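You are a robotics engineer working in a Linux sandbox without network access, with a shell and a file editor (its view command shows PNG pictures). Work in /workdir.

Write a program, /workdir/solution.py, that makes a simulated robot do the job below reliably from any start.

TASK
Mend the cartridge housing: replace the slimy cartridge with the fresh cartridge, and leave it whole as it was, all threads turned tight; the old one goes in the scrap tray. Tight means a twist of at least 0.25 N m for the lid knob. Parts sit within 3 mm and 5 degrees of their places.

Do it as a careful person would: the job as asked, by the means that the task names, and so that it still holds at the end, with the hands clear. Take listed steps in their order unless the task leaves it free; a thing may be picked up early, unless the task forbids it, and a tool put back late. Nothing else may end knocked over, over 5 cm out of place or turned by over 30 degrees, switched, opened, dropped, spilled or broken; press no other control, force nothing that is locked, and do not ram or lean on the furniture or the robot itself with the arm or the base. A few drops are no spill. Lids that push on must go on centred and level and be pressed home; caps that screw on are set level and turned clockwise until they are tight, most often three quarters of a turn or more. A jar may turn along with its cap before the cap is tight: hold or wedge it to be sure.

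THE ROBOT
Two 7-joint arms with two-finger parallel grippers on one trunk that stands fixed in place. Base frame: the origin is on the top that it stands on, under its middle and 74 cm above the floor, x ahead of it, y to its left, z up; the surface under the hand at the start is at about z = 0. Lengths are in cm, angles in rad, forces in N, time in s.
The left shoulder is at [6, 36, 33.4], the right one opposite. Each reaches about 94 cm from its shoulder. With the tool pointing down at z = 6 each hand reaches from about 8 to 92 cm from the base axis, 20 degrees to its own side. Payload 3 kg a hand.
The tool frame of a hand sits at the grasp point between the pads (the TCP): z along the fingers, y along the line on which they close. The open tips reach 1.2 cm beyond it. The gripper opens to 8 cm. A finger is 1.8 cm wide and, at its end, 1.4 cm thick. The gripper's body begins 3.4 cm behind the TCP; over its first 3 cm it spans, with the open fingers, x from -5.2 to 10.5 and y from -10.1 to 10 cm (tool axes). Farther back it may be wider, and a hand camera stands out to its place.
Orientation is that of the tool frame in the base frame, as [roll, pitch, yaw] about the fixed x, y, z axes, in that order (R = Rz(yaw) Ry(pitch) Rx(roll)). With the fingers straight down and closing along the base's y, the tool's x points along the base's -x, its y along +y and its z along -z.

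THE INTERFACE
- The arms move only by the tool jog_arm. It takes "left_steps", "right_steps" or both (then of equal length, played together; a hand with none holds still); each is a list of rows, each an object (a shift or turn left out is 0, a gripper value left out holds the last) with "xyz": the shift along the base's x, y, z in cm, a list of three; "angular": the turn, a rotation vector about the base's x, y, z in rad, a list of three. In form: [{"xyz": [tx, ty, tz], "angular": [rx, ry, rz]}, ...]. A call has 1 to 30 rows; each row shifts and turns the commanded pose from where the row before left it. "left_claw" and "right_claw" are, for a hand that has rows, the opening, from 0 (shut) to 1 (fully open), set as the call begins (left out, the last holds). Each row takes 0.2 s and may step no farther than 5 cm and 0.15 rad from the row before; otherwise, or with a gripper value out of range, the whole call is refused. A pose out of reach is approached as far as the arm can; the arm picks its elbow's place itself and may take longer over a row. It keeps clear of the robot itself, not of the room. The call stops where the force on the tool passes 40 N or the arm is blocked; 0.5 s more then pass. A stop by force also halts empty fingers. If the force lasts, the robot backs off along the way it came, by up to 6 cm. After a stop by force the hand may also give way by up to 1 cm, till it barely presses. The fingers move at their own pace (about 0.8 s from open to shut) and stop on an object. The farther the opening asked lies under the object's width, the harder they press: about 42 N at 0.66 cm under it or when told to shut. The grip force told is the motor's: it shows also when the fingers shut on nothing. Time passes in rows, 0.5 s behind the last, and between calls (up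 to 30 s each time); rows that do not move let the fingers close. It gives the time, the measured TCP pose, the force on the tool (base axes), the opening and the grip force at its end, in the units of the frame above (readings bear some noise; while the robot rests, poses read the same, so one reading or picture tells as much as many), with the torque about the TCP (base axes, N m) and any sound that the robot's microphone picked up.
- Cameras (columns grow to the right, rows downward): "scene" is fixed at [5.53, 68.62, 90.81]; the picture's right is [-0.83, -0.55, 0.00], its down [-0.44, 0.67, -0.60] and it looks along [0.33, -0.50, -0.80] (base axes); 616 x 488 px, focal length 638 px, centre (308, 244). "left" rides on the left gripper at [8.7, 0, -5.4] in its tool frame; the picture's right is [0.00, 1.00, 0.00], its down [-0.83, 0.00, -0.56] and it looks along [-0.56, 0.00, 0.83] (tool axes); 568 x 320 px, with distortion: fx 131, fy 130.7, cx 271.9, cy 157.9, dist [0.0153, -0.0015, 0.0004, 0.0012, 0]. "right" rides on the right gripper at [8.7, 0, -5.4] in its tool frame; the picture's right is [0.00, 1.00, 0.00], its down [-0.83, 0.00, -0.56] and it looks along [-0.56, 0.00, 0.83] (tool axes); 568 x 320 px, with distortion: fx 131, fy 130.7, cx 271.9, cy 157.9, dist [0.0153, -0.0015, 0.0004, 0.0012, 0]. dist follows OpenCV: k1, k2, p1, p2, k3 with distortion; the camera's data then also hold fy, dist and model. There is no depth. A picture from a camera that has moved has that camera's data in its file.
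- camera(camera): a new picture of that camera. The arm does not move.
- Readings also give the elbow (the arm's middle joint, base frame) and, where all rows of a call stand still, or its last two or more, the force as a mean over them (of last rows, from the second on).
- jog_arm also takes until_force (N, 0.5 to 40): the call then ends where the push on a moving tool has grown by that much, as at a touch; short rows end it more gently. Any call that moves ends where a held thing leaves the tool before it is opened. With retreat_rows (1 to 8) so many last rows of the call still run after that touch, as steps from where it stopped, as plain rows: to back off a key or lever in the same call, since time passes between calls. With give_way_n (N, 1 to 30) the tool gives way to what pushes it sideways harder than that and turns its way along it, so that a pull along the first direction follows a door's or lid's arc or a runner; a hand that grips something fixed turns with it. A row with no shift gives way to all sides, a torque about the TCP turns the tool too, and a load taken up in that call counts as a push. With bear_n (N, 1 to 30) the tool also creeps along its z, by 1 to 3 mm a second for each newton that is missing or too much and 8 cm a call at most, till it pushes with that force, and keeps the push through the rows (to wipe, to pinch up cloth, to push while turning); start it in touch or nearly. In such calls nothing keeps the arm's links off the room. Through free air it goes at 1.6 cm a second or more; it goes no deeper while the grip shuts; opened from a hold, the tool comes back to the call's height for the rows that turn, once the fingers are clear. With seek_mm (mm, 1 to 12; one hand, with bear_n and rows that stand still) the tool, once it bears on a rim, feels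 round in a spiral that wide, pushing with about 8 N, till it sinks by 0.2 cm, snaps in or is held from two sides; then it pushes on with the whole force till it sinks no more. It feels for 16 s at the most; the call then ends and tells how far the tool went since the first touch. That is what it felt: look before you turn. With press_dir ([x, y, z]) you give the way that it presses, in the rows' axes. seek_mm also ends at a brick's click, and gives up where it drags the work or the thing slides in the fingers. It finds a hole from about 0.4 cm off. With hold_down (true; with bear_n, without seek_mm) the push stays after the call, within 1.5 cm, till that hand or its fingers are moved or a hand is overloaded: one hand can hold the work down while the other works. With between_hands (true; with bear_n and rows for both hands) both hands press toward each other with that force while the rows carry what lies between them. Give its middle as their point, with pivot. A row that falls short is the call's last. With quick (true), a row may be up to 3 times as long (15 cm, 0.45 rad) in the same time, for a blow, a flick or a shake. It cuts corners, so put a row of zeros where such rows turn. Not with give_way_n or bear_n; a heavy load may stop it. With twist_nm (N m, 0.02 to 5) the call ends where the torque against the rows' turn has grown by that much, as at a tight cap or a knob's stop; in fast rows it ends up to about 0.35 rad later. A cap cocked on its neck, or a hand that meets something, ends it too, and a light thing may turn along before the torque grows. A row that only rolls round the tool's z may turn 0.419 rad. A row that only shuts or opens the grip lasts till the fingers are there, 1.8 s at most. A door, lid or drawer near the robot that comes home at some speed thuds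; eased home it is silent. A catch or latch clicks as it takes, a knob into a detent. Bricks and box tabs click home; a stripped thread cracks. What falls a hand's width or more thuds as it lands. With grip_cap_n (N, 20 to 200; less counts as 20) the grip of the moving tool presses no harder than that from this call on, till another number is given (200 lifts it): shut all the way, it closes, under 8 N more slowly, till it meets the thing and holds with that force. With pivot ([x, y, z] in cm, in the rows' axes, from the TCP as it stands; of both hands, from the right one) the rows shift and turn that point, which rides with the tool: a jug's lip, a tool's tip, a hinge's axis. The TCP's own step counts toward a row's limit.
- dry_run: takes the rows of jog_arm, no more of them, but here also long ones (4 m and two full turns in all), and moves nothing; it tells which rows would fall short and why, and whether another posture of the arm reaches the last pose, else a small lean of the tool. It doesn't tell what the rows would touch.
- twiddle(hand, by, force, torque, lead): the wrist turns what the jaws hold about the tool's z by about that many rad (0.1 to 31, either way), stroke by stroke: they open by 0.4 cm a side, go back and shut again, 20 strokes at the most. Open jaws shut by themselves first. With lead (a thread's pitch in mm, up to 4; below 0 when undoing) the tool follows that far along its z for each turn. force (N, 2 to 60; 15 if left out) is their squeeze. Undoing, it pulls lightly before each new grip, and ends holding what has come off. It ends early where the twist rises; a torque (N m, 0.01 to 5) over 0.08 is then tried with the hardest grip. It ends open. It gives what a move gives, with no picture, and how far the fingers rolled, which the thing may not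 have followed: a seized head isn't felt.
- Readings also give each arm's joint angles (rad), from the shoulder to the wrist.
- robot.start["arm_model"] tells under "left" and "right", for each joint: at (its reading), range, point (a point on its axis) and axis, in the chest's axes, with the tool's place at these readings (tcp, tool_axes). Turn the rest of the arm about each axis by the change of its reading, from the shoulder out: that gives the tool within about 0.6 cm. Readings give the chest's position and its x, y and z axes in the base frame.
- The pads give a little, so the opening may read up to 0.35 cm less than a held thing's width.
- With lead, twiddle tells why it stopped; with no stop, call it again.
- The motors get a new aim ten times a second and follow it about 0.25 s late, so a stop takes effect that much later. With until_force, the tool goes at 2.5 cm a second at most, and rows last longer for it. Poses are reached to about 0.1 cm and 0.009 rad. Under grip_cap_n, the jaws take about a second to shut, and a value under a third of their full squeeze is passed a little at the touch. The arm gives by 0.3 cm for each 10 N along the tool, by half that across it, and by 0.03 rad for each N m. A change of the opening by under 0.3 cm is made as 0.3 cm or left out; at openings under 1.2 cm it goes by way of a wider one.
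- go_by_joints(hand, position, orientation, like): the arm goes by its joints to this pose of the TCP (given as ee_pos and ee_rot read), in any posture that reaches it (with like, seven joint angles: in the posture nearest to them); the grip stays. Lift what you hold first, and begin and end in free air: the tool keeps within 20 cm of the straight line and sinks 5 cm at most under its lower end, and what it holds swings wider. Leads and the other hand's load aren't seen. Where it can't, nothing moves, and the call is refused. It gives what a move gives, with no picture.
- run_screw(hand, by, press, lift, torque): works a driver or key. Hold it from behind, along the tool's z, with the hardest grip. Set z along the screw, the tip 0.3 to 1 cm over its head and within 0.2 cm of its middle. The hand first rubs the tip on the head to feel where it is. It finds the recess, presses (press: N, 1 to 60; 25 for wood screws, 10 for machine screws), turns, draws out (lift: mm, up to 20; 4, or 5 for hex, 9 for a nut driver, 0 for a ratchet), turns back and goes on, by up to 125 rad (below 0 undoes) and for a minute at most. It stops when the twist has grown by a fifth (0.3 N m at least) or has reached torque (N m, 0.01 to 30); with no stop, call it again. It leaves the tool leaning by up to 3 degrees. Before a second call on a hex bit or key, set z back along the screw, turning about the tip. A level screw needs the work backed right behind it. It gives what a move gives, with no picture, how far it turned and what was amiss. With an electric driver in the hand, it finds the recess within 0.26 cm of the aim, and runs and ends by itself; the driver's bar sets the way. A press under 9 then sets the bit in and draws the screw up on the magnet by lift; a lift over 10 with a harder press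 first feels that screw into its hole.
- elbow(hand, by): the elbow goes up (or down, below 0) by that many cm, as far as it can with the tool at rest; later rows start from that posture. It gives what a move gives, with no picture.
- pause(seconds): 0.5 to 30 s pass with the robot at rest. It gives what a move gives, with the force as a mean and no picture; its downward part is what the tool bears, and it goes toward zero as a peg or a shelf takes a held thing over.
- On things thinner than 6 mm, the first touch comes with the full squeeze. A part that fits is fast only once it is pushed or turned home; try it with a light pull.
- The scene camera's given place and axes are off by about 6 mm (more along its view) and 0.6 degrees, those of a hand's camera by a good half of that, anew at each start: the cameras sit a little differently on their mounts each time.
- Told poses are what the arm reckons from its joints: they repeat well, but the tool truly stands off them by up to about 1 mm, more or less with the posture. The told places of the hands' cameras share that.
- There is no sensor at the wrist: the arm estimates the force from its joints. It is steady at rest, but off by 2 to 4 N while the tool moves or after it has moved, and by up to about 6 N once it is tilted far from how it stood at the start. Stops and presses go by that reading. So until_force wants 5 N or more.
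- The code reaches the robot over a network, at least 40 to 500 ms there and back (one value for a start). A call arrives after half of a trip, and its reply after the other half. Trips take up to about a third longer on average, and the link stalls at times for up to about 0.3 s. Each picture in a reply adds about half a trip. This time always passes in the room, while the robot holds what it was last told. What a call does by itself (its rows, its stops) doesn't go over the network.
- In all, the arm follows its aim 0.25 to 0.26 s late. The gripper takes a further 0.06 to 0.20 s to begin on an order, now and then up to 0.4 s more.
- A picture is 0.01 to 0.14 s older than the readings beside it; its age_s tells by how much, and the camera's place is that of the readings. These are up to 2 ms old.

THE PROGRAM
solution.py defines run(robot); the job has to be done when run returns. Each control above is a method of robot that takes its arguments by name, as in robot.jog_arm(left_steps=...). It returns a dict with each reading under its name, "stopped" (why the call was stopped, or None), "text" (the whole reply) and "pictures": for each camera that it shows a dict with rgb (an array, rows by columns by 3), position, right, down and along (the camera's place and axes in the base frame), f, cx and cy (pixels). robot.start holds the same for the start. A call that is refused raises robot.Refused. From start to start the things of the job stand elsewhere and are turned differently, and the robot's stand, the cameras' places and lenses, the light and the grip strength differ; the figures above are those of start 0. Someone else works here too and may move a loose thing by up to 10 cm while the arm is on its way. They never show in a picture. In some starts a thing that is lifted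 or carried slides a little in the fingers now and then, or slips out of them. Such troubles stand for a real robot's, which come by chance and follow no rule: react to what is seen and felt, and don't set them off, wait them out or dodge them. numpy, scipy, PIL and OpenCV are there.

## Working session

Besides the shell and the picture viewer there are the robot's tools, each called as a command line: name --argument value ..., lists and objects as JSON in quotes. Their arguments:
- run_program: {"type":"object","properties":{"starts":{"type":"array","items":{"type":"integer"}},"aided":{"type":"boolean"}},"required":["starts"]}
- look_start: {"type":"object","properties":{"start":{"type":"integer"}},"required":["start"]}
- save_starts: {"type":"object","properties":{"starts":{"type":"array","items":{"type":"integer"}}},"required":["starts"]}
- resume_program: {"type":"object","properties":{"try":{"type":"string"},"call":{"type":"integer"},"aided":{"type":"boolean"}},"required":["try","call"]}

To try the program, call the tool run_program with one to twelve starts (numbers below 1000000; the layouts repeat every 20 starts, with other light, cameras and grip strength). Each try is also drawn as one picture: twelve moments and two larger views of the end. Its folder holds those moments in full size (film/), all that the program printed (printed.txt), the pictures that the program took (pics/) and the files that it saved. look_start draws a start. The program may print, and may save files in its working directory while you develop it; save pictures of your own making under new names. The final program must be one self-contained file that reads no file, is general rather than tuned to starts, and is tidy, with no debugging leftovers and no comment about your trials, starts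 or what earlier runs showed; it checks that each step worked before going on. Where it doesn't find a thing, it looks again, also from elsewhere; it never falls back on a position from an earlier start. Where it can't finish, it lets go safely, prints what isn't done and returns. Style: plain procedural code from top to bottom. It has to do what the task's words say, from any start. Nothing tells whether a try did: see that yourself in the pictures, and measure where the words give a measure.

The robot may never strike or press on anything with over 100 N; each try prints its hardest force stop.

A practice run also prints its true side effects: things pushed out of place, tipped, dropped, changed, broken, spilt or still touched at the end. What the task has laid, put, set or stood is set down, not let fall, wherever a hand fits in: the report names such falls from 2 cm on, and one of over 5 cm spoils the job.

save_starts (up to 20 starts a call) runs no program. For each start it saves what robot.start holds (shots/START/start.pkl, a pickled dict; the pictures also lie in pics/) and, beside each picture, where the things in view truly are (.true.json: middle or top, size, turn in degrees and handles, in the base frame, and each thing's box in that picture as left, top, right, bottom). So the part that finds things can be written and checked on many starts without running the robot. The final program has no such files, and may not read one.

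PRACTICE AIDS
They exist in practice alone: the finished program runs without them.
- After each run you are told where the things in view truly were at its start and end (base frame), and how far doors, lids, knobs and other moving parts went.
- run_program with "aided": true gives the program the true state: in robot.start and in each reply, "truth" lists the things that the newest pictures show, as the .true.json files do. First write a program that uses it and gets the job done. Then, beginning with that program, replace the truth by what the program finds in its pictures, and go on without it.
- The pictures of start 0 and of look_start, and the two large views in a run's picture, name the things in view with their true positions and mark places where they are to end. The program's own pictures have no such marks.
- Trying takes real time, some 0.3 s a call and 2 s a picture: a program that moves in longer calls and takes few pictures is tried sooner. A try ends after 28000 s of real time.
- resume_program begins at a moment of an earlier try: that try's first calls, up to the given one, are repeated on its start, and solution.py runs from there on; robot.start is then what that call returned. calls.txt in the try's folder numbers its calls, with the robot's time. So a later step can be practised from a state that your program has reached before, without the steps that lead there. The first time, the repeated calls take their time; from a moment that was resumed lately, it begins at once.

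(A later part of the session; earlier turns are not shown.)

```bash
cd /workdir; sed -n 420,760p dev/main.py
```

```text
    """Fit a part's round edge, seen from above: the misfit, the part's foot and a lobe's heading."""
    middle = foot + [0, 0, height]
    radii = radius + np.arange(-0.7, 0.71, 0.04)
    terms = np.stack([1 + 0 * TURN, np.cos(TURN), np.sin(TURN), np.cos(6 * TURN), np.sin(6 * TURN)], 1)
    image = cv2.GaussianBlur(picture['rgb'] @ np.array(mix, np.float32), (0, 0), 0.1 * radius)
    for _ in range(5):
        values = cv2.GaussianBlur(sample(picture, image, circles(middle, radii)), (0, 0), 0.7, sigmaY=1.5)
        fall = np.maximum(values[:-1] - values[1:], 0)
        steep = (fall / (fall.max(0) + 1e-9)) ** 4 + 1e-9
        edge = (radii[1:] - 0.02) @ steep / steep.sum(0)
        trust = np.ones(len(TURN))
        for _ in range(6):
            fit = np.linalg.lstsq(terms * trust[:, None], edge * trust, rcond=None)[0]
            miss = edge - terms @ fit
            trust = 1 / np.hypot(1, miss / 0.05)
        middle = middle + [fit[1], fit[2], 0]
    middle = picture['position'] + (middle - picture['position']) * radius / fit[0]
    return np.percentile(np.abs(miss), 66), middle - [0, 0, height], np.arctan2(fit[4], fit[3]) / 6


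def resting(kind, place, up):
    """The foot of a part with this axis whose middle is over a place on a surface."""
    foot = place - up * PARTS[kind]['height'] / 2
    foot[2] = place[2] + max(radius * np.hypot(*up[:2]) - height * up[2] for radius, height in PARTS[kind]['shape'])
    return foot


def silhouette(picture, kind, foot, up):
    """The pixels in which a picture would show a part's colour."""
    radii, heights = np.transpose(PARTS[kind]['shape'])
    upright = circles(np.outer(heights, UP)[:, None], radii)[:, ::3]
    rings = (np.stack(project(picture, foot + tipped(upright, up)), -1) * 16).astype(np.int32)
    eye = (picture['position'] - foot) @ up
    mask = np.zeros(picture['open'].shape, np.uint8)
    for index in np.argsort(-np.maximum(heights[:-1] - eye, eye - heights[1:])):
        cv2.fillConvexPoly(mask, cv2.convexHull(np.vstack(rings[index:index + 2])),
                           int(index != PARTS[kind].get('pleats')), shift=4)
    return mask


def lie_of(pictures, kind, place):
    """Match a part near a place to some pictures by its colour: its foot and its axis, or None."""
    masks = [coloured(picture, kind).astype(np.uint8) for picture in pictures]
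    seen = [picture['open'].astype(np.uint8) for picture in pictures]

    def lie(guess):
        up = axis(*guess[3:])
        return resting(kind, place + guess[:3], up), up

    def counts(guess):
        drawn = [silhouette(picture, kind, *lie(guess)) for picture in pictures]
        return [sum(cv2.countNonZero(a & b) for a, b in zip(drawn, layers)) for layers in (masks, seen)]

    def mismatch(guess):
        hits, area = counts(guess)
        return area - 2 * hits

    near = [(-PARTS[kind]['radius'], PARTS[kind]['radius'])] * 2 + [(0.0, 1.2)]
    fits = [differential_evolution(mismatch, near + [(toward - 1.0, toward + 1.0), tilts], strategy='randtobest1bin',
                                   maxiter=50, popsize=7, recombination=0.9, tol=0, seed=0, polish=False)
            for toward in TURN[::18] for tilts in ((0.0, 1.3), (1.3, 2.0), (2.0, np.pi))]
    guess = min(fits, key=lambda fit: fit.fun).x
    hits, area = counts(guess)
    return lie(guess) if hits > 0.45 * area else None


def lie_upturned(pictures, place):
    """Match the upturned lid near a place to some pictures by its edges: its foot and its axis, or None."""
    shades = [np.log(picture['hue'][..., 2]) for picture in pictures]

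    def lie(guess):
        up = -axis(np.arctan2(guess[4], guess[3]), np.hypot(*guess[3:]))
        return resting('lid', place + guess[:3], up), up

    def contrast(guess, shifts=np.zeros((1, 3)), width=0.2):
        foot, up = lie(guess)
        rings = [circles(UP * height, radius + side)[::2] for side in (-width, width) for radius, height in HOLLOW]
        points = foot + shifts[:, None] + tipped(np.vstack(rings), up)
        inside, outside = np.split(np.stack([sample(*pair, points) for pair in zip(pictures, shades)]), 2, axis=2)
        return np.tanh(2 * (outside - inside)).mean((0, 2))

    near = plane(0.0)[::2, ::2][apart(GRID[::2, ::2], place) < 8.0] - place
    rough = []
    for tip in circles(np.zeros(3), [0.05, 0.3, 0.55, 0.75])[:, ::3, :2].reshape(-1, 2):
        scores = contrast([0, 0, 0, *tip], near, 0.35)
        rough.append((scores.max(), [*near[scores.argmax()], *tip]))
    options = dict(xtol=0.02, ftol=1e-3, direc=np.diag([0.3, 0.3, 0.3, 0.1, 0.1]))
    fit = min((minimize(lambda guess: -contrast(guess)[0], start, method='Powell', options=options)
               for _, start in sorted(rough)[-3:]), key=lambda fit: fit.fun)
    return lie(fit.x) if -fit.fun > 0.4 else None


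def tray_outline(picture, foot):
    """The foot of the square tray near a place, or None."""
    yellow = (sample(picture, coloured(picture, 'tray'), plane(3.0)) > 0.5) & (apart(GRID, foot) < 12.5)
    if not yellow.any():
        return None
    middle, sides, _ = cv2.minAreaRect(GRID[yellow].astype(np.float32))
    return (at(middle, 0.0), 0.0) if 12.5 < min(sides) and max(sides) < 17.5 else None


# Finding things

def view_from(robot, hand, xy, heights, lean=LEAN, liked_yaw=None, side=None, used=()):
    """A picture from above a point, or from off to one side, at a yaw not used yet and as low as there is room."""
    targets = [(at(xy, z) + (0.0 if side is None else 11.0 * heading(yaw + side))
                - attitude(yaw, lean).apply(CAMERA_IN_TOOL), yaw, lean)
               for z in heights for yaw in yaws(hand, xy) if all(abs(yaw - old) > 0.65 for old in used)]
    go(robot, hand, targets, liked_yaw)
    return snap(robot, hand)


def look_at(robot, hand, kind, **wishes):
    low = 36.0 if kind == 'tray' or apart(where[kind], where['tank']) < 8 else PARTS[kind]['height'] + 17.0
    return view_from(robot, hand, where[kind], (low, low + 10.0), **wishes)


def overview(robot, again=False):
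    """Two pictures of the whole table; when looking again, from other places."""
    places = ((32.0, -34.0), (30.0, 4.0)) if again else ((42.0, -24.0), (40.0, 8.0))
    return [view_from(robot, 'right', xy, (54.0,), 0.35, 0.0) for xy in places]


def survey(robot):
    """Find the housing by its knob, the fresh cartridge and the tray, and map the other clutter."""
    pictures = []
    for again in (False, True):
        pictures += overview(robot, again)
        seen = {kind: sighting(pictures, kind, z)
                for kind, z in (('knob', PARTS['knob']['seat']), ('fresh cartridge', 0.0), ('tray', 0.0))}
        if min(score for score, _ in seen.values()) > 0.55:
            break
    for kind, (score, foot) in seen.items():
        if score < 0.2:
            raise Stuck('the %s is not to be seen' % kind)
        where[kind] = foot
    room['ahead'] = table_edge(pictures) + 2.0
    mounted.extend(['old cartridge', 'lid', 'knob'])
    note_housing(where['knob'])
    busy = np.min([clutter_in(picture) for picture in pictures], axis=0)
    # What is neither table nor a known thing counts as a heap with steep sides.
    busy = cv2.dilate(busy, disc(2.0))
    room['clutter'] = np.minimum(4.5 * CELL * cv2.distanceTransform(busy, cv2.DIST_L2, 5), 27.0)


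def table_edge(pictures):
    """How far ahead the grey table ends in front of the yellower wall."""
    xs = np.arange(58.0, 100.0, 0.5)
    strip = np.stack(np.meshgrid(xs, np.arange(-45.0, 5.0), 0.0, indexing='ij'), -1)[:, :, 0]
    yellow = np.median(np.hstack([sample(picture, picture['hue'][..., 1], strip) for picture in pictures]), axis=1)
    return xs[np.argmax(np.convolve(yellow, np.repeat([1, -1], 6), 'valid')) + 6]


def clutter_in(picture):
    """The cells where a picture shows neither bare table nor a known thing; small gaps are closed."""
    odd = sample(picture, picture['open'] & ~coloured(picture, 'table'), plane(0.0)) > 0.5
    eye = picture['position']
    for kind, radius, top in (('tank', 13.0, 6.0), ('tank', 8.0, 21.0), ('fresh cartridge', 6.0, 12.5),
                              ('tray', 11.0, 3.0)):
        for scale in eye[2] / (eye[2] - np.linspace(0.0, top, 6)):
            odd &= apart(GRID, eye + (where[kind] - eye) * scale) > radius * scale
    odd = cv2.morphologyEx(cv2.medianBlur(odd.astype(np.uint8), 7), cv2.MORPH_CLOSE, disc(7.0))
    return odd | (sample(picture, picture['open'], plane(0.0)) < 0.5)


def note_housing(xy):
    where['tank'] = at(xy, 0.0)
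    for kind in mounted:
        where[kind] = at(xy, PARTS[kind]['seat'])


def best_guess(pictures, kind, reach):
    """The score and the place of the best match within reach of where a thing was."""
    near = apart(GRID, where[kind]) < reach
    if kind in mounted or kind == 'tank':
        return sighting(pictures, kind, PARTS[kind]['seat'], near)
    from_tank = apart(GRID, where['tank'])
    guesses = [sighting(pictures, kind, 0.0, near & (from_tank > 8.0) & (room['clutter'] < 9.0))]
    if kind != 'tray':
        guesses.append(sighting(pictures, kind, PARTS[kind]['seat'], near & (from_tank < 3.0)))
    return max(guesses, key=lambda guess: guess[0])


def measure(picture, kind, foot):
    """The foot of an upright thing near a place and a lobe's heading, by its clearest edge; or None."""
    if kind == 'tray':
        return tray_outline(picture, foot)
    misfit, foot, lobe_heading = min((outline(picture, foot, *edge) for edge in EDGES[kind]), key=lambda fit: fit[0])
    return (foot, lobe_heading) if misfit < 0.09 else None


def top_part():
    return mounted[-1] if mounted and mounted[-1] in ('knob', 'lid') else 'tank'


def calibrate(robot, hand):
    """Measure the error of a hand's camera: seen from three sides, the housing must stay put."""
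    kind = top_part()
    for _ in range(3):
        terms, seen, used = [], [], []
        for turn in MIDDLE_YAW[hand] * np.array([0.6, -0.45, -1.5]):
            picture = look_at(robot, hand, kind, liked_yaw=bearing(hand, where['tank']) + turn, used=used)
            used.append(pose(hand)[1])
            score, foot = best_guess([picture], kind, 13.0)
            fit = measure(picture, kind, foot) if score > 0.3 else None
            if fit:
                note_housing(fit[0])
                tool = Rotation.from_euler('xyz', readings[hand + '_ee_rot']).as_matrix()
                terms.append(np.hstack([np.eye(3, 2), -tool]))
                seen.append(fit[0] - [0, 0, PARTS[kind]['seat']])
        if len(seen) == 3:
            fit, miss = np.linalg.lstsq(np.vstack(terms), np.hstack(seen), rcond=None)[:2]
            if len(miss) and miss[0] < 0.2 ** 2:
                camera_shift[hand] = fit[2:]
                note_housing(fit[:2])
                return
        park(robot, hand)
    raise Stuck('the housing cannot be measured')


def search(robot, kind, again):
    score, foot = best_guess(overview(robot, again), kind, 200.0)
    if score > 0.15:
        where[kind] = foot


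def find(robot, kind, hand=None):
    """Measure a thing from straight above, looking elsewhere if it has gone. True if it stands upright."""
    searches = misses = 0
    for _ in range(10):
        eye = hand or hand_for(where[kind])
        if eye not in camera_shift:
            calibrate(robot, eye)
        picture = look_at(robot, eye, kind)
        score, foot = best_guess([picture], kind, 25.0)
        if score < 0.3:
            if searches == 2:
                break
            search(robot, kind, searches > 0)
            searches += 1
            continue
        fit = measure(picture, kind, foot)
        # A fallen part seems to sit in the table, or, if it is the upturned lid, to hover over it.
        if fit is None or (kind != 'tank' and fit[0][2] < -0.7) or (kind == 'lid' and 2.5 < fit[0][2] < 5.0):
            where[kind] = foot
            misses += 1
            if misses == 3:
                return False
            continue
        foot, lobe[kind] = fit
        play = 0.3 if kind == 'knob' else 0.45
        level = PARTS[kind]['seat'] if kind in mounted or on_housing(foot) else 0.0
        if -0.7 < foot[2] - level < play:
            foot[2] = level
        if kind != 'tray' and apart(foot, where['tray']) < 6.0 and foot[2] < 1.0:
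            foot[2] = TRAY_FLOOR
        if kind in mounted or kind == 'tank':
            note_housing(foot)
        where[kind] = foot
        if apart(foot, picture['position']) < 1.5:
            return True
    raise Stuck('the %s is not to be found' % kind)


def study(robot, hand, kind):
    """Look at a fallen part from three sides. Notes its foot and tells its axis."""
    middle = bearing(hand, where[kind]) + MIDDLE_YAW[hand]
    pictures = [look_at(robot, hand, kind, liked_yaw=middle + side, side=side) for side in (-1.2, 0.0, 1.2)]
    place = at(where[kind], 0.0)
    fit = (kind == 'lid' and lie_upturned(pictures, place)) or lie_of(pictures, kind, place)
    where[kind], up = fit or (where[kind], None)
    return up


def free_spot(hand, kind):
    """A bare place near a part where a hand can set it aside, if possible without carrying it over others."""
    busy, overhang = room['clutter'] > 0, 0.0
    for name, foot in where.items():
        if name != kind:
            busy = busy | (apart(GRID, foot) < PARTS[name]['radius'] + (3.0 if name == 'tank' else 0.0))
        if name != kind and not on_housing(foot):
            overhang += np.maximum(PARTS[name]['radius'] + PARTS[kind]['radius'] - off_line(foot, where[kind], GRID), 0)
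    if kind != 'fresh cartridge':
        busy = busy | (off_line(GRID, where['fresh cartridge'], where['tank']) < 3.0)
    free = CELL * cv2.distanceTransform((~busy).astype(np.uint8), cv2.DIST_L2, 5) - PARTS[kind]['radius']
    usable = (free > 2.0) & (GRID[..., 0] > 24) & (GRID[..., 0] < room['ahead'] - 16) & (np.abs(GRID) < 56).all(-1)
    if not usable.any():
        raise Stuck('there is no room to set the %s aside' % kind)
    cost = (apart(GRID, where[kind]) + 4 * np.maximum(6.0 - free, 0) + 2 * awkwardness(hand, GRID) + 2 * overhang
            + 3 * np.maximum(22.0 - apart(GRID, where['tank']), 0)
            + 6 * np.maximum(38.0 - apart(GRID, SHOULDER[hand]), 0))
    return at(GRID[usable][np.argmin(cost[usable])], 0.0)


# Handling things

def grip_pose(kind, foot, up, yaw, lean, aside=0.14):
    """The hand's pose on a part. A leaning hand keeps a little aside, for the tank's rod."""
    place = foot + up * PARTS[kind]['grip'] + heading(yaw) * aside * lean
    return at(place, max(place[2], 1.8)), yaw, lean


def slant(up, yaw, lean):
    """How far a part's axis leans towards one finger of a hand, and how much more than the hand it leans back."""
    x, y, z = attitude(yaw, lean).inv().apply(up)
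    return abs(np.arcsin(y)), np.arctan2(-x, -z)


def tilt_left(up, yaw, lean):
    """The least tilt with which a hand can set down a part that it takes so."""
    across, skew = slant(up, yaw, lean)
    return np.arccos(np.cos(across) * np.cos(skew + np.clip(-skew, *SWING)))


def grips(hand, kind, up):
    """The yaws and leans at which a hand can take a part with this axis."""
    foot = where[kind]
    if up[2] > 0.99:
        choice = yaws(hand, foot, lobe[kind] + np.pi / 6, np.pi / 3) if kind == 'knob' else yaws(hand, foot)
        return [(yaw, lean) for yaw in choice for lean in PARTS[kind]['leans'][:1 if on_housing(foot) else None]]
    every = [(yaw, lean) for yaw in yaws(hand, foot, np.arctan2(up[1], up[0])) for lean in np.arange(-0.75, 1.1, 0.15)]
    return [grip for grip in every if kind == 'knob' or (np.abs(slant(up, *grip)) < (0.3, 1.3)).all()]


def reach_for(robot, hand, targets, kind, up, opening):
    """Lower the open hand to the best of some poses on a part. True if it got there."""
    park(robot, other(hand))
    start = pose(hand)
    way = best_way(robot, hand, targets,
                   lambda target: way_over(start, target) + [target, raised(target, target[0][2] + 22.0)],
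                   kind, bearing(hand, where['tank']) if kind in ('knob', 'lid') else start[1],
                   lambda yaw, lean: 30 * tilt_left(up, yaw, lean))
    if way is None:
        park(robot, hand)
        return False
    if move(robot, hand, way[:-2], grip_cap_n=PARTS[kind]['squeeze'], **{hand + '_claw': opening / 8.0}):
        feel_down(robot, hand, way[-2])
        if np.linalg.norm(pose(hand)[0] - way[-2][0]) < 0.5:
            return True
    barred.append(way[-2])
    return False
```

```bash
cd /workdir; sed -n 760,1040p dev/main.py; cat dev/wrap.py dev/drops.py dev/g.sh dev/mk.py /tmp/ed.py /tmp/v.py dev/off.py
```

```text
    return False


def surround(robot, hand, kind, up=UP):
    """Put the open fingers round a part that has just been measured. True if they got there."""
    foot = where[kind]
    targets = [grip_pose(kind, foot, up, yaw, lean, 0.7) for yaw, lean in grips(hand, kind, up)]
    if not reach_for(robot, hand, targets, kind, up, 6.4 if on_housing(foot) and 'cartridge' in kind else 7.2):
        return False
    move(robot, hand, [grip_pose(kind, foot, up, *pose(hand)[1:])])
    return True


def turn_knob(robot, hand, sense, **options):
    """Turn the knob up (-1) or down (1) its rod till it stops. Tells why it did."""
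    for _ in range(9):
        place, yaw, _ = pose(hand)
        move(robot, hand, [(at(place, PARTS['knob']['seat'] + PARTS['knob']['grip'] + 0.2), yaw, 0.0)])
        readings.update(robot.twiddle(hand=hand, by=7 * sense, force=20, lead=1.25 * sense, **options))
        if readings['stopped'] and (sense > 0 or 'come off' in readings['stopped']):
            return readings['stopped']
    return ''


def pick(robot, hand, kind, up):
    """Grip a part that has just been measured; the knob is undone from its rod. True if it is held."""
    if surround(robot, hand, kind, up):
        if kind != 'knob' or not on_housing(where[kind]) or turn_knob(robot, hand, -1):
            jaws(robot, hand, 0.0)
            if holds(hand):
                return True
    let_go(robot, hand)
    return False


def let_go(robot, hand):
    if readings[hand + '_finger_gap'] < 6.0:
        jaws(robot, hand, 6.4)
    place, yaw, lean = pose(hand)
    move(robot, hand, [(place + heading(yaw) * 0.7 * lean + [0, 0, 5.0], yaw, lean)], 2.0)


def carry_way(kind, start, target):
    """The way of a held part up, across and down to the target."""
    part = PARTS[kind]
    sweep = part['radius'] + 2.0 + part['grip'] * min(abs(target[2] - start[2]), 1.0)
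    return way_across(start, target, lambda a, b: max(tallest(a, b, sweep, kind) + part['grip'] + 1.8,
                                                      tallest(a, b, 13.0, kind) + 2.0, start[0][2] + 2.0)) + [target]


def lower(robot, hand, target):
    """Lower a held part till it rests. Tells how far above the target that is."""
    place, yaw, lean = target
    if feel_down(robot, hand, (place + [0, 0, 2.0], yaw, lean)) and holds(hand):
        feel_down(robot, hand, (place - [0, 0, 1.0], yaw, lean), 0.25)
    return pose(hand)[0][2] - place[2]


def set_down(robot, hand, kind, goal, skew):
    """Take a held part, which leans by skew more than the hand, to a goal. True if it rests there."""
    start = pose(hand)
    lean = np.clip(-skew, *SWING)
    axes = {yaw: axis(yaw, lean + skew) for yaw in yaws(hand, goal, start[1])}
    targets = [grip_pose(kind, resting(kind, goal, up), up, yaw, lean) for yaw, up in axes.items()]
    as_found = start[1] - turned.setdefault(kind, 0.0)
    way = best_way(robot, hand, targets, lambda target: carry_way(kind, start, target), kind, start[1],
                   lambda yaw, lean: 6 * abs(yaw - as_found) if kind == 'lid' and on_housing(goal) else 0.0)
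    carried = way and move(robot, hand, way[:-1], 3.0)
    turned[kind] += pose(hand)[1] - start[1]
    if not carried or not holds(hand):
        return False
    high = lower(robot, hand, way[-1])
    if not on_housing(goal):
        return holds(hand) and high < 1.8
    if 0.35 < high < 2.5 and holds(hand):
        readings.update(robot.jog_arm(**{hand + '_steps': [STILL] * 3}, bear_n=10, seek_mm=4, press_dir=[0, 0, -1]))
        high = pose(hand)[0][2] - way[-1][0][2]
    return holds(hand) and -0.6 < high < (0.45 if kind == 'knob' else 1.3)


def deliver(robot, hand, kind, goal, up):
    """Leave a held part at a goal, or else in a free place. True if it was left at the goal."""
    skew = slant(up, *pose(hand)[1:])[1]
    for attempt in range(4):
        spot = free_spot(hand, kind) if attempt else goal
        done = set_down(robot, hand, kind, spot, skew)
        if done or not holds(hand):
            where[kind] = spot.copy() if done else at(pose(hand)[0], 0.0)
            let_go(robot, hand)
            return done and not attempt
        if spot[2] == 0.0:
            room['clutter'][apart(GRID, spot) < PARTS[kind]['radius']] = 6.0
    raise Stuck('the %s cannot be set down' % kind)


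def shift(robot, hand, kind, goal):
    """Take a measured, upright part to a goal. True if it was left there."""
    if not pick(robot, hand, kind, UP):
        return False
    if kind in mounted:
        mounted.remove(kind)
    return deliver(robot, hand, kind, goal, UP)


def pick_upturned(robot, hand, up):
    """Grip the upturned lid by its wall. True if it is held."""
    foot = where['lid']
    targets = [(foot + up + side * heading(yaw + np.pi / 2), yaw, lean) for side in (-5.9, 5.9)
               for yaw in yaws(hand, foot, np.arctan2(up[1], up[0])) for lean in np.arange(-0.75, 0.95, 0.15)
               if (np.abs(slant(-up, yaw, lean)) < (0.12, 0.4)).all()]
    if reach_for(robot, hand, targets, 'lid', -up, 6.0):
        jaws(robot, hand, 0.0)
        if holds(hand, 1.2):
            return True
    let_go(robot, hand)
    return False


def hand_over(robot, giver, up):
    """Offer the upturned lid, boss first, to the other hand, which sets it down; or else put it back."""
    taker, picked = other(giver), pose(giver)
    facing = -MIRROR[giver] * np.pi / 2
    ahead, side = heading(facing), np.sign((where['lid'] - picked[0]) @ heading(picked[1] + np.pi / 2))
    place = MEETING - 4.5 * ahead - 5.9 * side * heading(facing + np.pi / 2)
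    yaw = facing + 0.2 * side  # the slope of its wall tilts the lid in the fingers
    lean = -np.pi / 2 - slant(-up, *picked[1:])[1]
    offer = way_across(picked, (place, yaw, 0.0), lambda a, b: tallest(a, b, 14.0, 'lid') + 10.0) + [(place, yaw, lean)]
    meet = [(MEETING + 25.0 * ahead, -facing, 0.0), (MEETING + 9.0 * ahead, -facing, -np.pi / 2)]
    offered = in_reach(robot, giver, offer) and move(robot, giver, offer, 3.0)
    if offered and move(robot, taker, meet, **{taker + '_claw': 0.9}):
        feel_down(robot, taker, (MEETING, -facing, -np.pi / 2))
        jaws(robot, taker, 0.0)
        if holds(taker):
            jaws(robot, giver, 5.0)
            move(robot, giver, [(place - 9.0 * ahead, yaw, lean), (place - 20.0 * ahead, yaw, 0.0)])
            park(robot, giver)
            deliver(robot, taker, 'lid', free_spot(taker, 'lid'), ahead)
            return
        move(robot, taker, meet[::-1], **{taker + '_claw': 0.9})
    park(robot, taker)
    if offered and holds(giver, 1.2):
        move(robot, giver, offer[-2::-1], 3.0)
    if holds(giver, 1.2):
        feel_down(robot, giver, picked)
    where['lid'] = at(pose(giver)[0], 0.0)
    let_go(robot, giver)


def stand_up(robot, kind, up):
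    """Stand a fallen part in a free place, with the nearer hand or else with the other."""
    near, upturned = hand_for(where[kind]), kind == 'lid' and up[2] < 0
    for hand in (near, other(near)):
        if upturned and pick_upturned(robot, hand, up):
            hand_over(robot, hand, up)
            return
        if not upturned and pick(robot, hand, kind, up):
            deliver(robot, hand, kind, free_spot(hand, kind), up)
            return


def is_aside(kind, up):
    clear = apart(where[kind], where['tank']) > PARTS[kind]['radius'] + 9.0
    return clear and (where[kind][2] < 0.2 or up[2] < 0.99)


def is_scrapped(kind, up):
    middle = where[kind] + up * PARTS[kind]['height'] / 2
    return apart(middle, where['tray']) < 3.2 and middle[2] < 7.5


def find_upright(robot, kind, hand=None, enough=lambda kind, up: False):
    """Measure a thing and stand it up if it has fallen over. True if it lies well enough as it is."""
    for attempt in range(8):
        if find(robot, kind, hand):
            return enough(kind, UP)
        if 'shape' in PARTS[kind] and kind not in mounted:
            up = study(robot, hand_for(where[kind]), kind)
            if up is None:
                search(robot, kind, attempt % 2)
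            elif enough(kind, up):
                return True
            else:
                stand_up(robot, kind, up)
    raise Stuck('the %s does not stand upright' % kind)


# The steps of the job

def set_aside(robot, kind):
    for _ in range(TRIES):
        if find_upright(robot, kind, enough=is_aside):
            return
        hand = hand_for(where[kind])
        shift(robot, hand, kind, free_spot(hand, kind))
    raise Stuck('the %s cannot be taken off' % kind)


def scrap(robot, kind):
    for _ in range(TRIES):
        find_upright(robot, 'tray')
        hand = hand_for(where['tray'] if on_housing(where[kind]) else where[kind])
        if find_upright(robot, kind, hand, is_scrapped):
            return
        if not shift(robot, hand, kind, where['tray'] + [0, 0, TRAY_FLOOR]):
            if find_upright(robot, kind, enough=is_scrapped):
                return
    raise Stuck('the %s cannot be put into the tray' % kind)


def seat(robot, kind):
    """Put a part into its place in the housing; the knob comes to rest on the start of its thread."""
    slack = THREAD if kind == 'knob' else 0.0
    for _ in range(TRIES):
        hand = hand_for(where[kind])
        find_upright(robot, top_part(), hand)
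        goal = at(where['tank'], PARTS[kind]['seat'] + slack)
        find_upright(robot, kind)
        done = shift(robot, hand_for(where[kind]), kind, goal)
        find_upright(robot, kind, hand if done else None)
        if apart(where[kind], goal) < 0.25 + slack / 2 and abs(where[kind][2] - goal[2]) <= slack:
            return
        if kind != 'fresh cartridge' and on_housing(where[kind]):
            set_aside(robot, kind)
    raise Stuck('the %s does not go into its place' % kind)


def tighten(robot, hand, kind):
    """Run the knob down its rod. True if a further twist no longer moves it and it sits on the lid."""
    tight = False
    for _ in range(3):
        if not find(robot, kind, hand) or not on_housing(where[kind]):
            return False
        if tight:
            return where[kind][2] == PARTS[kind]['seat']
        if surround(robot, hand, kind) and turn_knob(robot, hand, 1, torque=0.5):
            readings.update(robot.twiddle(hand=hand, by=0.6, force=20, lead=1.25, torque=0.45))
            tight = 'torque asked for' in (readings['stopped'] or '') and readings['fingers rolled'] < 0.25
        let_go(robot, hand)
    return False


def fit(robot, kind):
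    for _ in range(3):
        seat(robot, kind)
        if kind != 'knob' or tighten(robot, 'right', kind):
            mounted.append(kind)
            return
        set_aside(robot, kind)
    raise Stuck('the %s does not turn tight' % kind)


def run(robot):
    for notes in (where, mounted, lobe, turned, camera_shift, room, barred):
        notes.clear()
    readings.update(robot.start)
    room['ahead'] = 68.0
    steps = [('take the knob off', set_aside, 'knob'), ('take the lid off', set_aside, 'lid'),
             ('scrap the old cartridge', scrap, 'old cartridge'),
             ('put the fresh cartridge in', fit, 'fresh cartridge'),
             ('put the lid on', fit, 'lid'), ('turn the knob tight', fit, 'knob')]
    try:
        survey(robot)
        while steps:
            _, action, kind = steps[0]
            action(robot, kind)
            steps.pop(0)
        print('Done: the fresh cartridge is in, the knob is tight and the old cartridge is in the tray.')
    except (Stuck, robot.Refused) as trouble:
        print('Stopped: %s. Not done: %s.' % (trouble, ', '.join(words for words, _, _ in steps)))
    for hand in ('left', 'right'):
        try:
            if holds(hand, 0.2):
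                place, yaw, lean = pose(hand)
                feel_down(robot, hand, (at(place, 1.0), yaw, lean))
                let_go(robot, hand)
            park(robot, hand)
        except (Stuck, robot.Refused) as trouble:
            print('The %s hand is not parked: %s.' % (hand, trouble))


# ---- dev wrapper
import pickle, traceback, time as _time
LOG=open('log.txt','w'); PICS=[]; DEPTH=[0]
NAME={'knob':'lid knob','fresh cartridge':'fresh cartridge','old cartridge':'slimy cartridge','lid':'housing lid','tank':'housing tank','tray':'scrap tray'}
def _f(x):
    if isinstance(x,np.ndarray): return str(np.round(x,2).tolist()) if x.size<8 else 'arr'
    if isinstance(x,(float,np.floating)): return '%.2f'%x
    if isinstance(x,dict): return 'pic' if 'rgb' in x else '{..}'
    if isinstance(x,(list,tuple)): return '('+','.join(_f(y) for y in x[:6])+')' if len(x)<9 else '[%d]'%len(x)
    if callable(x) or hasattr(x,'jog_arm'): return ''
    return str(x)
def log(*a): LOG.write('%6.1f '%readings.get('time',0)+' '*DEPTH[0]+' '.join(str(x) for x in a)+'\n'); LOG.flush()
def tr(kind):
    for x in readings.get('truth') or []:
        if x['name']==NAME.get(kind): return x
def _trace(name,pre=False):
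    fn=globals().get(name)
    if fn is None: return
    def w(*a,**k):
        if pre: log('>',name,*[_f(x) for x in a])
        DEPTH[0]+=1
        try: r=fn(*a,**k)
        finally: DEPTH[0]-=1
        extra=''
        if name in('find',):
            t=tr(a[1]); extra='where %s'%_f(where[a[1]])
            if t: extra+=' err %s tilt %s'%(_f(where[a[1]]-np.array(t['centre'][:2]+t['foot_top_z'][:1])),t['tilt'])
        if name=='calibrate': extra=_f(camera_shift[a[1]])
        if name=='study' and r is not None:
            t=tr(a[2]); extra='foot %s tilt %.0f'%(_f(where[a[2]]),np.degrees(np.arccos(r[2])))
            if t: extra+=' centre err %s true tilt %s'%(_f(where[a[2]]+r*PARTS[a[2]]['height']/2-t['centre']),t['tilt'])
        if name in('feel_down','move','jaws','pick','set_down','lower','turn_knob','surround'):
            h=a[1]; extra='at %s j56 %s gap %s F %s %s %s'%(_f(pose(h)),readings[h+'_joint angles'][4:6],readings[h+'_finger_gap'],readings[h+'_contact_force'],(readings['stopped'] or '')[:110],'')
        if name=='move' and r: return r
        log(name,*([] if pre else [_f(x) for x in a if not(name=='best_way' and isinstance(x,list))]),'->',_f(r),extra)
        return r
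    globals()[name]=w
for n in ('find','calibrate','pick','set_down','shift','set_aside','scrap','fit','survey','study','stand_up','pick_upturned','hand_over','seat','tighten','surround'): _trace(n,True)
for n in ('best_guess','measure','best_way','feel_down','move','lower','free_spot','turn_knob','lie_of','lie_upturned'): _trace(n)
_in_reach=in_reach
def in_reach(robot,hand,way):
    class R:
        def dry_run(s,**k):
            s.r=robot.dry_run(**k); return s.r
    q=R(); r=_in_reach(q,hand,way)
    if not r: log('unreachable',_f(way[-1]),q.r['text'][:200].replace('\n',' '))
    return r
_snap=snap
def snap(robot,hand):
    cam=robot.camera
    class R:
        def camera(s,camera):
            s.r=cam(camera=camera); return s.r
    q=R(); p=_snap(q,hand); readings['truth']=q.r.get('truth')
    raw=dict(q.r['pictures'][hand]); raw['position']=p['position']
    PICS.append({'tag':'t%.0f'%readings['time'],'hand':hand,'pic':raw,'truth':q.r.get('truth'),'pos':readings[hand+'_ee_pos'],'rot':readings[hand+'_ee_rot']})
    log('snap',len(PICS)-1,hand,_f(p['position']),_f(pose(hand)[1]))
    return p
_set_down=set_down
DROPS={}
RNG=[None]
def set_down(robot,hand,kind,goal,skew):
    key=(kind,bool(on_housing(goal)))
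    if DROPS.get(key,0)>0 and abs(skew+pose(hand)[2])<0.1:
        DROPS[key]-=1
        start=pose(hand); way=carry_way(kind,start,grip_pose(kind,goal,UP,start[1],start[2]))
        a,b=way[0][0],way[1][0]; L=np.linalg.norm(b-a); d=RNG[0].uniform(*DROP_AT[kind]); fr=min(d/L,1) if not key[1] else max(1-d/L,0)
        if move(robot,hand,[way[0],(a+(b-a)*fr,start[1],start[2])],3.0):
            jaws(robot,hand,8.0); print('t%.0f DROP %s at %.1f from the housing'%(readings['time'],kind,apart(pose(hand)[0],where['tank'])))
        return False
    r=_set_down(robot,hand,kind,goal,skew)
    if not r: print('t%.0f set_down %s failed, holds %s, at %s, %.1f from the housing'%(readings['time'],kind,holds(hand),_f(pose(hand)[0]),apart(pose(hand)[0],where['tank'])))
    return r
_study=study
def study(robot,hand,kind):
    r=_study(robot,hand,kind); t=tr(kind)
    print('t%.0f study %s tilt %s true %s'%(readings['time'],kind,None if r is None else round(np.degrees(np.arccos(r[2]))),t and (t['tilt'],t['centre'])))
    return r
_run=run
def run(robot):
    RNG[0]=np.random.default_rng(int(sum(p['rgb'].sum() for n,p in (robot.start.get('pictures') or {}).items() if n=='scene')))
    _el=robot.elbow
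    def el(**k):
        log('ELBOW',k,readings[k['hand']+'_elbow'],_f(pose(k['hand']))); return _el(**k)
    _jog=robot.jog_arm
    def jog(**k):
        r=_jog(**k)
        if 'blocked' in (r['stopped'] or ''): print('t%.0f %s'%(r['time'],r['stopped'][:100]))
        return r
    class Rb:
        def __getattr__(s,n): return el if n=='elbow' else jog if n=='jog_arm' else getattr(robot,n)
    try: _run(Rb()); print('end t%.0f'%readings['time'])
    except Exception: print(traceback.format_exc()[-900:])
    finally:
        pickle.dump(PICS,open('pics.pkl','wb')); pickle.dump({'where':where,'room':room,'shift':camera_shift,'mounted':mounted},open('state.pkl','wb'))

# ---- drops

# ---- drops
DROPS.update({('knob',False):1,('lid',False):1,('lid',True):1,('knob',True):1})
DROP_AT={'knob':(1,16),'lid':(2,16),'old cartridge':(2,12),'fresh cartridge':(2,12)}
g () 
{ 
    echo "== $1";
    awk -v a=$2 -v b=$3 '$1>=a && $1<=b' runs/$R"_start"$1/log.txt | grep -v -E "snap|best_guess|measure|feel_down" | sed 's/stopped in row [0-9]* (\(right\|left\) hand)://; s/the force on the tool changed.*/TOUCH/; s/; the comm.*//' | awk '/unreachable/{n++; if(n<4)print; next}{if(n>3)print "   ..."n; n=0; print}' | cut -c1-250
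}
# mk.py run test.py : main + wrap-free harness with the saved state of a run
import sys,pickle,base64,zlib
st=pickle.load(open('/workdir/runs/%s/state.pkl'%sys.argv[1],'rb'))
b=base64.b64encode(zlib.compress(pickle.dumps(st))).decode()
src=open('/workdir/dev/main.py').read()+open('/workdir/dev/wrap.py').read()
src+='\nimport base64,zlib\n_st=pickle.loads(zlib.decompress(base64.b64decode("%s")))\nwhere.update(_st["where"]); room.update(_st["room"]); camera_shift.update(_st["shift"]); mounted.extend(_st["mounted"])\n'%b
src+=open(sys.argv[2]).read()
open('/workdir/solution.py','w').write(src)
s=open('/workdir/dev/main.py').read()
def rep(a,b,n=1):
    global s
    assert s.count(a)>=1,a
    assert n!=1 or s.count(a)==1,(a,s.count(a))
    s=s.replace(a,b)
def between(a,b,new):
    global s
    i=s.index(a); j=s.index(b,i); s=s[:i]+new+s[j:]
def save(): open('/workdir/dev/main.py','w').write(s)
import sys; sys.path.insert(0,'/workdir/dev')
from off import *
P=pics(sys.argv[1]); idx=[int(a) for a in sys.argv[2:]]
ims=[]
for i in idx:
    im=P[i]['pic']['rgb'][20:220,130:420].copy(); im=cv2.resize(im,None,fx=1.5,fy=1.5,interpolation=cv2.INTER_CUBIC)
    cv2.putText(im,'%d %s'%(i,P[i]['tag']),(5,18),0,0.6,(255,255,0),2); ims.append(im)
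while len(ims)%3: ims.append(0*ims[0])
cv2.imwrite('/tmp/v.png',np.vstack([np.hstack(ims[i:i+3]) for i in range(0,len(ims),3)])[...,::-1])
# offline helpers: replay stored pictures through main.py's snap
import sys,pickle,glob,re,numpy as np,cv2
sys.path.insert(0,'/workdir/dev'); import main as M
from vis0 import tile,T
np.set_printoptions(suppress=True,linewidth=200,precision=2)
def pic(p):
    class R:
        def camera(s,camera): return {'pictures':{camera:p['pic']}}
    M.readings[p['hand']+'_ee_rot']=p['rot']; k=dict(M.camera_shift); M.camera_shift.clear()
    r=M.snap(R(),p['hand']); M.camera_shift.update(k); return r
def pics(run): return pickle.load(open(run+'/pics.pkl','rb'))
```

```bash
cd /workdir; . dev/g.sh; R=055; g 1019 560 900 | head -70; cat runs/055_start1019/printed.txt | head -30
```

```text
== 1019
 561.2     ELBOW {'hand': 'right', 'by': 30} [26.69, -32.1, 58.39] ([49.15, -51.45, 21.01],-1.05,0.71)
 566.5      ELBOW {'hand': 'right', 'by': 30} [30.79, -31.4, 54.2] ([49.07, -51.4, 12.99],-1.05,0.72)
 567.7    best_way  right  None 0.71 -> (([49.14, -51.45, 17.0],-1.05,0.72),([49.14, -51.45, 17.0],-1.05,0.72),([50.21, -26.7, 17.0],1.31,0.71),([58.13, -26.7, 17.0],1.31,0.71),([58.13, -26.7, 13.02],1.31,0.71)) 
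 578.7    best_way  right  None 1.91 -> (([58.14, -26.69, 17.0],1.31,0.71),([46.41, -30.82, 17.0],1.31,0.71),([46.41, -30.82, 13.02],1.31,0.71)) 
 584.3    lie_upturned (pic,pic,pic) [54.5, -40.25, 0.0] -> ([52.26, -41.91, 5.53],[0.63, 0.27, -0.73]) 
 584.3   study -> [0.63, 0.27, -0.73] foot [52.26, -41.91, 5.53] tilt 137 centre err [-0.01, -0.03, -0.19] true tilt 136
 584.3   > stand_up  lid [0.63, 0.27, -0.73]
 584.3    > pick_upturned  right [0.63, 0.27, -0.73]
 584.3     best_way  right  lid 1.08  -> (([46.43, -30.82, 24.38],1.31,0.72),([55.2, -47.07, 24.38],0.40,-0.45),([55.2, -47.07, 4.8],0.40,-0.45),([55.2, -47.07, 26.8],0.40,-0.45)) 
 592.3      ELBOW {'hand': 'right', 'by': 30} [6.8, -51.58, 62.07] ([55.23, -47.1, 24.4],0.40,-0.45)
 605.1    pick_upturned -> True 
 605.1    > hand_over  right [0.63, 0.27, -0.73]
 611.2    hand_over -> None 
 611.2   stand_up -> None 
 611.2   > find  lid None
 611.2    best_way  right  None 0.40 -> (([54.92, -47.19, 28.14],0.40,-0.45),([56.07, -44.09, 24.38],1.31,0.71),([56.07, -44.09, 23.02],1.31,0.71)) 
 617.3    best_way  right  None 0.00 -> (([56.08, -44.09, 24.38],1.31,0.72),([48.32, -24.0, 45.94],0.00,0.35),([48.32, -24.0, 45.94],0.00,0.35)) 
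 621.9    best_way  right  None 0.00 -> (([48.21, -23.92, 45.96],0.00,0.35),([46.32, 8.0, 45.94],0.00,0.35),([46.32, 8.0, 45.94],0.00,0.35)) 
 631.9     ELBOW {'hand': 'right', 'by': 30} [-12.71, -60.88, 43.11] ([28.12, -62.18, 44.9],0.00,-0.00)
 633.3    best_way  left  None 0.01 -> (([28.0, 62.04, 45.04],0.01,0.00),([6.68, 1.97, 30.0],-0.26,0.71),([6.68, 1.97, 23.02],-0.26,0.71)) 
 639.0     ELBOW {'hand': 'left', 'by': 30} [-19.19, 22.82, 49.42] ([6.69, 2.02, 30.06],-0.26,0.71)
 650.9     ELBOW {'hand': 'left', 'by': 30} [-16.22, 49.5, 53.2] ([27.96, 61.96, 44.97],0.01,0.01)
 653.0    best_way  right  None 0.00 -> (([28.14, -62.18, 44.9],0.00,-0.00),([38.32, -34.0, 45.94],0.00,0.35),([38.32, -34.0, 45.94],0.00,0.35)) 
 656.5    best_way  right  None 0.00 -> (([38.3, -33.95, 45.94],-0.00,0.35),([36.11, 5.64, 45.94],0.26,0.35),([36.11, 5.64, 45.94],0.26,0.35)) 
 666.8     ELBOW {'hand': 'right', 'by': 30} [-11.89, -62.0, 41.8] ([28.06, -61.99, 45.01],-0.00,-0.01)
 668.3    best_way  left  None 0.01 -> (([28.01, 61.96, 44.99],0.01,0.00),([9.14, 0.86, 30.0],-0.79,0.71),([9.14, 0.86, 23.02],-0.79,0.71)) 
t194 DROP knob at 6.4 from the housing
t271 study knob tilt 57 true (56, [49.8, -33.3, 1.9])
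t308 DROP lid at 4.8 from the housing
t482 DROP lid at 8.0 from the housing
t584 study lid tilt 137 true (136, [54.1, -41.1, 3.6])
Stopped: the lid is not to be found. Not done: put the lid on, turn the knob tight.
end t684
```

```bash
cd /workdir; for s in 1003 1004 1009 1016; do echo "== $s"; head -12 runs/055_start$s/printed.txt | cut -c1-160; done; grep -n snap runs/055_start1004/log.txt | head -40
```

```text
== 1003
t193 DROP knob at 8.7 from the housing
t256 study knob tilt 174 true (169, [32.4, -4.8, 1.9])
t288 DROP lid at 10.3 from the housing
t334 study lid tilt 137 true (136, [38.5, -3.3, 3.6])
t595 DROP lid at 2.6 from the housing
t618 study lid tilt 164 true (30, [27.1, 4.0, 18.4])
t700 study lid tilt 164 true (30, [27.0, 3.9, 18.4])
t796 study lid tilt 56 true (27, [27.5, 4.9, 18.5])
t886 study lid tilt 56 true (29, [27.3, 5.3, 18.4])
t980 study lid tilt 62 true (30, [27.2, 5.5, 18.5])
t1067 study lid tilt 56 true (29, [27.3, 5.1, 18.4])
t1158 study lid tilt 162 true (29, [27.2, 5.8, 18.4])
== 1004
t184 DROP knob at 12.6 from the housing
t223 DROP lid at 4.3 from the housing
t254 study lid tilt 63 true (33, [33.0, 2.1, 18.1])
t340 study lid tilt 62 true (31, [33.0, 2.4, 18.1])
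t440 study lid tilt 56 true (31, [33.1, 2.5, 18.0])
t525 study lid tilt 61 true (31, [33.3, 2.8, 18.0])
t606 study lid tilt 60 true (31, [33.3, 2.8, 18.0])
t697 study lid tilt 58 true (31, [33.3, 2.8, 18.0])
t784 study lid tilt 62 true (31, [33.2, 2.5, 18.0])
t878 study lid tilt 63 true (32, [33.2, 2.5, 17.9])
Stopped: the lid does not stand upright. Not done: take the lid off, scrap the old cartridge, put the fresh cartridge in, put the lid on, turn the knob tight.
end t941
== 1009
t193 DROP knob at 2.8 from the housing
t242 study knob tilt 105 true (100, [15.8, -14.9, 2.7])
t371 study knob tilt 91 true (90, [14.7, -16.4, 2.2])
t402 DROP lid at 6.2 from the housing
t611 DROP lid at 3.3 from the housing
t633 study lid tilt 55 true (26, [27.2, -12.3, 18.5])
t726 study lid tilt 73 true (30, [26.5, -11.7, 18.4])
t812 study lid tilt 72 true (29, [26.5, -11.7, 18.5])
t893 study lid tilt 55 true (29, [26.4, -11.7, 18.4])
t983 study lid tilt 69 true (30, [27.0, -11.1, 18.4])
t1082 study lid tilt 69 true (30, [27.1, -10.9, 18.4])
t1162 study lid tilt 70 true (30, [27.2, -10.7, 18.4])
== 1016
t208 DROP knob at 1.4 from the housing
t294 study knob tilt 52 true (56, [40.3, -49.0, 1.9])
t332 DROP lid at 15.2 from the housing
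t523 DROP lid at 2.7 from the housing
t554 study lid tilt 160 true (30, [21.3, -1.9, 18.4])
t642 study lid tilt 158 true (30, [21.2, -1.9, 18.4])
t737 study lid tilt 63 true (30, [21.2, -1.9, 18.4])
t830 study lid tilt 62 true (30, [21.5, -1.8, 18.5])
t927 study lid tilt 61 true (30, [22.1, -1.3, 18.6])
t1050 study lid tilt 62 true (29, [22.0, -1.4, 18.5])
t1142 study lid tilt 164 true (29, [22.0, -1.1, 18.5])
t1246 study lid tilt 59 true (29, [22.3, 0.3, 18.4])
3:   6.9  snap 0 right [42.05, -24.06, 53.98] 0.00
5:  10.6  snap 1 right [40.15, 7.88, 54.0] -0.01
12:  18.4    snap 2 right [30.35, 4.48, 35.95] 1.57
16:  21.9    snap 3 right [30.03, 4.67, 36.08] 0.78
20:  25.3    snap 4 right [30.1, 4.72, 35.88] -0.01
25:  27.8   snap 5 right [30.2, 4.81, 36.03] 0.27
42: 202.6   snap 6 right [34.9, -6.93, 19.79] -0.52
51: 208.3   snap 7 right [30.37, 4.85, 36.07] 0.26
67: 230.5   snap 8 right [33.34, 1.83, 36.0] 0.78
72: 235.4   snap 9 right [31.59, 2.93, 36.0] 0.79
76: 237.6   snap 10 right [31.76, 3.3, 36.01] 0.79
83: 243.3   snap 11 right [38.19, -5.7, 36.05] 0.26
86: 250.4   snap 12 right [31.6, 14.25, 36.06] 1.57
88: 254.3   snap 13 right [22.86, -3.61, 36.01] 2.62
113: 312.3   snap 14 right [33.07, -1.15, 36.1] 0.26
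118: 317.5   snap 15 right [31.16, 3.14, 36.0] 0.26
123: 322.4   snap 16 right [31.76, 3.44, 36.07] 0.26
130: 327.9   snap 17 right [38.25, -5.45, 36.03] 0.26
134: 336.4   snap 18 right [31.68, 14.55, 36.05] 1.57
136: 340.4   snap 19 right [22.87, -3.32, 36.04] 2.62
162: 411.4   snap 20 right [34.67, -0.07, 36.05] 0.00
167: 416.8   snap 21 right [31.25, 3.68, 36.05] 0.27
172: 421.7   snap 22 right [31.81, 3.42, 35.99] 0.26
179: 427.2   snap 23 right [38.21, -5.41, 36.0] 0.26
183: 435.9   snap 24 right [31.61, 14.61, 35.99] 1.57
185: 439.8   snap 25 right [22.8, -3.45, 35.96] 2.62
211: 498.1   snap 26 right [34.26, 0.35, 36.08] 0.26
216: 503.2   snap 27 right [31.2, 3.68, 36.01] 0.26
221: 508.1   snap 28 right [32.0, 3.69, 36.01] 0.27
228: 513.7   snap 29 right [38.27, -5.46, 35.95] 0.26
231: 520.8   snap 30 right [31.62, 14.53, 36.01] 1.57
233: 524.7   snap 31 right [22.92, -3.46, 36.0] 2.62
258: 579.6   snap 32 right [34.62, 0.19, 36.09] 0.00
263: 584.9   snap 33 right [31.21, 3.63, 36.04] 0.26
268: 589.8   snap 34 right [32.0, 3.67, 36.1] 0.25
275: 595.3   snap 35 right [38.2, -5.41, 36.04] 0.26
278: 602.4   snap 36 right [31.7, 14.61, 36.0] 1.58
280: 606.4   snap 37 right [22.9, -3.37, 36.13] 2.62
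306: 670.1   snap 38 right [34.8, 0.57, 36.0] 0.27
311: 675.3   snap 39 right [31.21, 3.68, 36.03] 0.26
```

```bash
cd /workdir; python3 /tmp/v.py runs/055_start1004 8 9 10 11 12 13; grep -n -A12 "605.1 *pick_upturned" runs/055_start1019/log.txt | cut -c1-330; grep -B8 "605.1 *pick_upturned" runs/055_start1019/log.txt | cut -c1-330
```

```text
285: 605.1    pick_upturned -> True 
286- 605.1    > hand_over  right [0.63, 0.27, -0.73]
287- 607.1     move  right (([55.18, -47.09, 37.0],0.41,-0.45),([51.9, -4.5, 44.0],1.77,0.00),([51.9, -4.5, 44.0],1.77,-1.27)) 3.00 -> False at ([55.29, -47.02, 23.12],0.40,-0.45) j56 [0.215, 0.278] gap 0.0 F [-2.6, -2.1, -4.2] stopped in row 7 (right hand): the held thing left the tool; the commanded pose is now the measured on
288- 611.2    hand_over -> None 
289- 611.2   stand_up -> None 
290- 611.2   > find  lid None
291- 611.2    best_way  right  None 0.40 -> (([54.92, -47.19, 28.14],0.40,-0.45),([56.07, -44.09, 24.38],1.31,0.71),([56.07, -44.09, 23.02],1.31,0.71)) 
292- 617.3    feel_down  right ([56.07, -44.09, 23.02],1.31,0.71) -> True at ([56.08, -44.09, 22.96],1.31,0.72) j56 [-0.572, 1.084] gap 7.99 F [-0.2, -0.2, 2.0]  
293- 617.3    snap 41 right [55.15, -46.8, 33.03] 1.31
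294- 617.3    best_guess (pic) lid 25.00 -> (0.03,[55.0, -62.0, 0.0]) 
295- 617.3    best_way  right  None 0.00 -> (([56.08, -44.09, 24.38],1.31,0.72),([48.32, -24.0, 45.94],0.00,0.35),([48.32, -24.0, 45.94],0.00,0.35)) 
296- 621.9    snap 42 right [41.93, -23.87, 54.32] 0.00
297- 621.9    best_way  right  None 0.00 -> (([48.21, -23.92, 45.96],0.00,0.35),([46.32, 8.0, 45.94],0.00,0.35),([46.32, 8.0, 45.94],0.00,0.35)) 
 584.3    snap 40 right [45.51, -33.61, 23.08] 1.31
 584.3    lie_upturned (pic,pic,pic) [54.5, -40.25, 0.0] -> ([52.26, -41.91, 5.53],[0.63, 0.27, -0.73]) 
 584.3   study -> [0.63, 0.27, -0.73] foot [52.26, -41.91, 5.53] tilt 137 centre err [-0.01, -0.03, -0.19] true tilt 136
 584.3   > stand_up  lid [0.63, 0.27, -0.73]
 584.3    > pick_upturned  right [0.63, 0.27, -0.73]
 584.3     best_way  right  lid 1.08  -> (([46.43, -30.82, 24.38],1.31,0.72),([55.2, -47.07, 24.38],0.40,-0.45),([55.2, -47.07, 4.8],0.40,-0.45),([55.2, -47.07, 26.8],0.40,-0.45)) 
 592.3      ELBOW {'hand': 'right', 'by': 30} [6.8, -51.58, 62.07] ([55.23, -47.1, 24.4],0.40,-0.45)
 602.6     feel_down  right ([55.2, -47.07, 4.8],0.40,-0.45) -> True at ([55.23, -47.09, 4.73],0.40,-0.45) j56 [0.157, -0.18] gap 5.99 F [-3.7, 0.4, -1.6]  
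 605.1    pick_upturned -> True 
```

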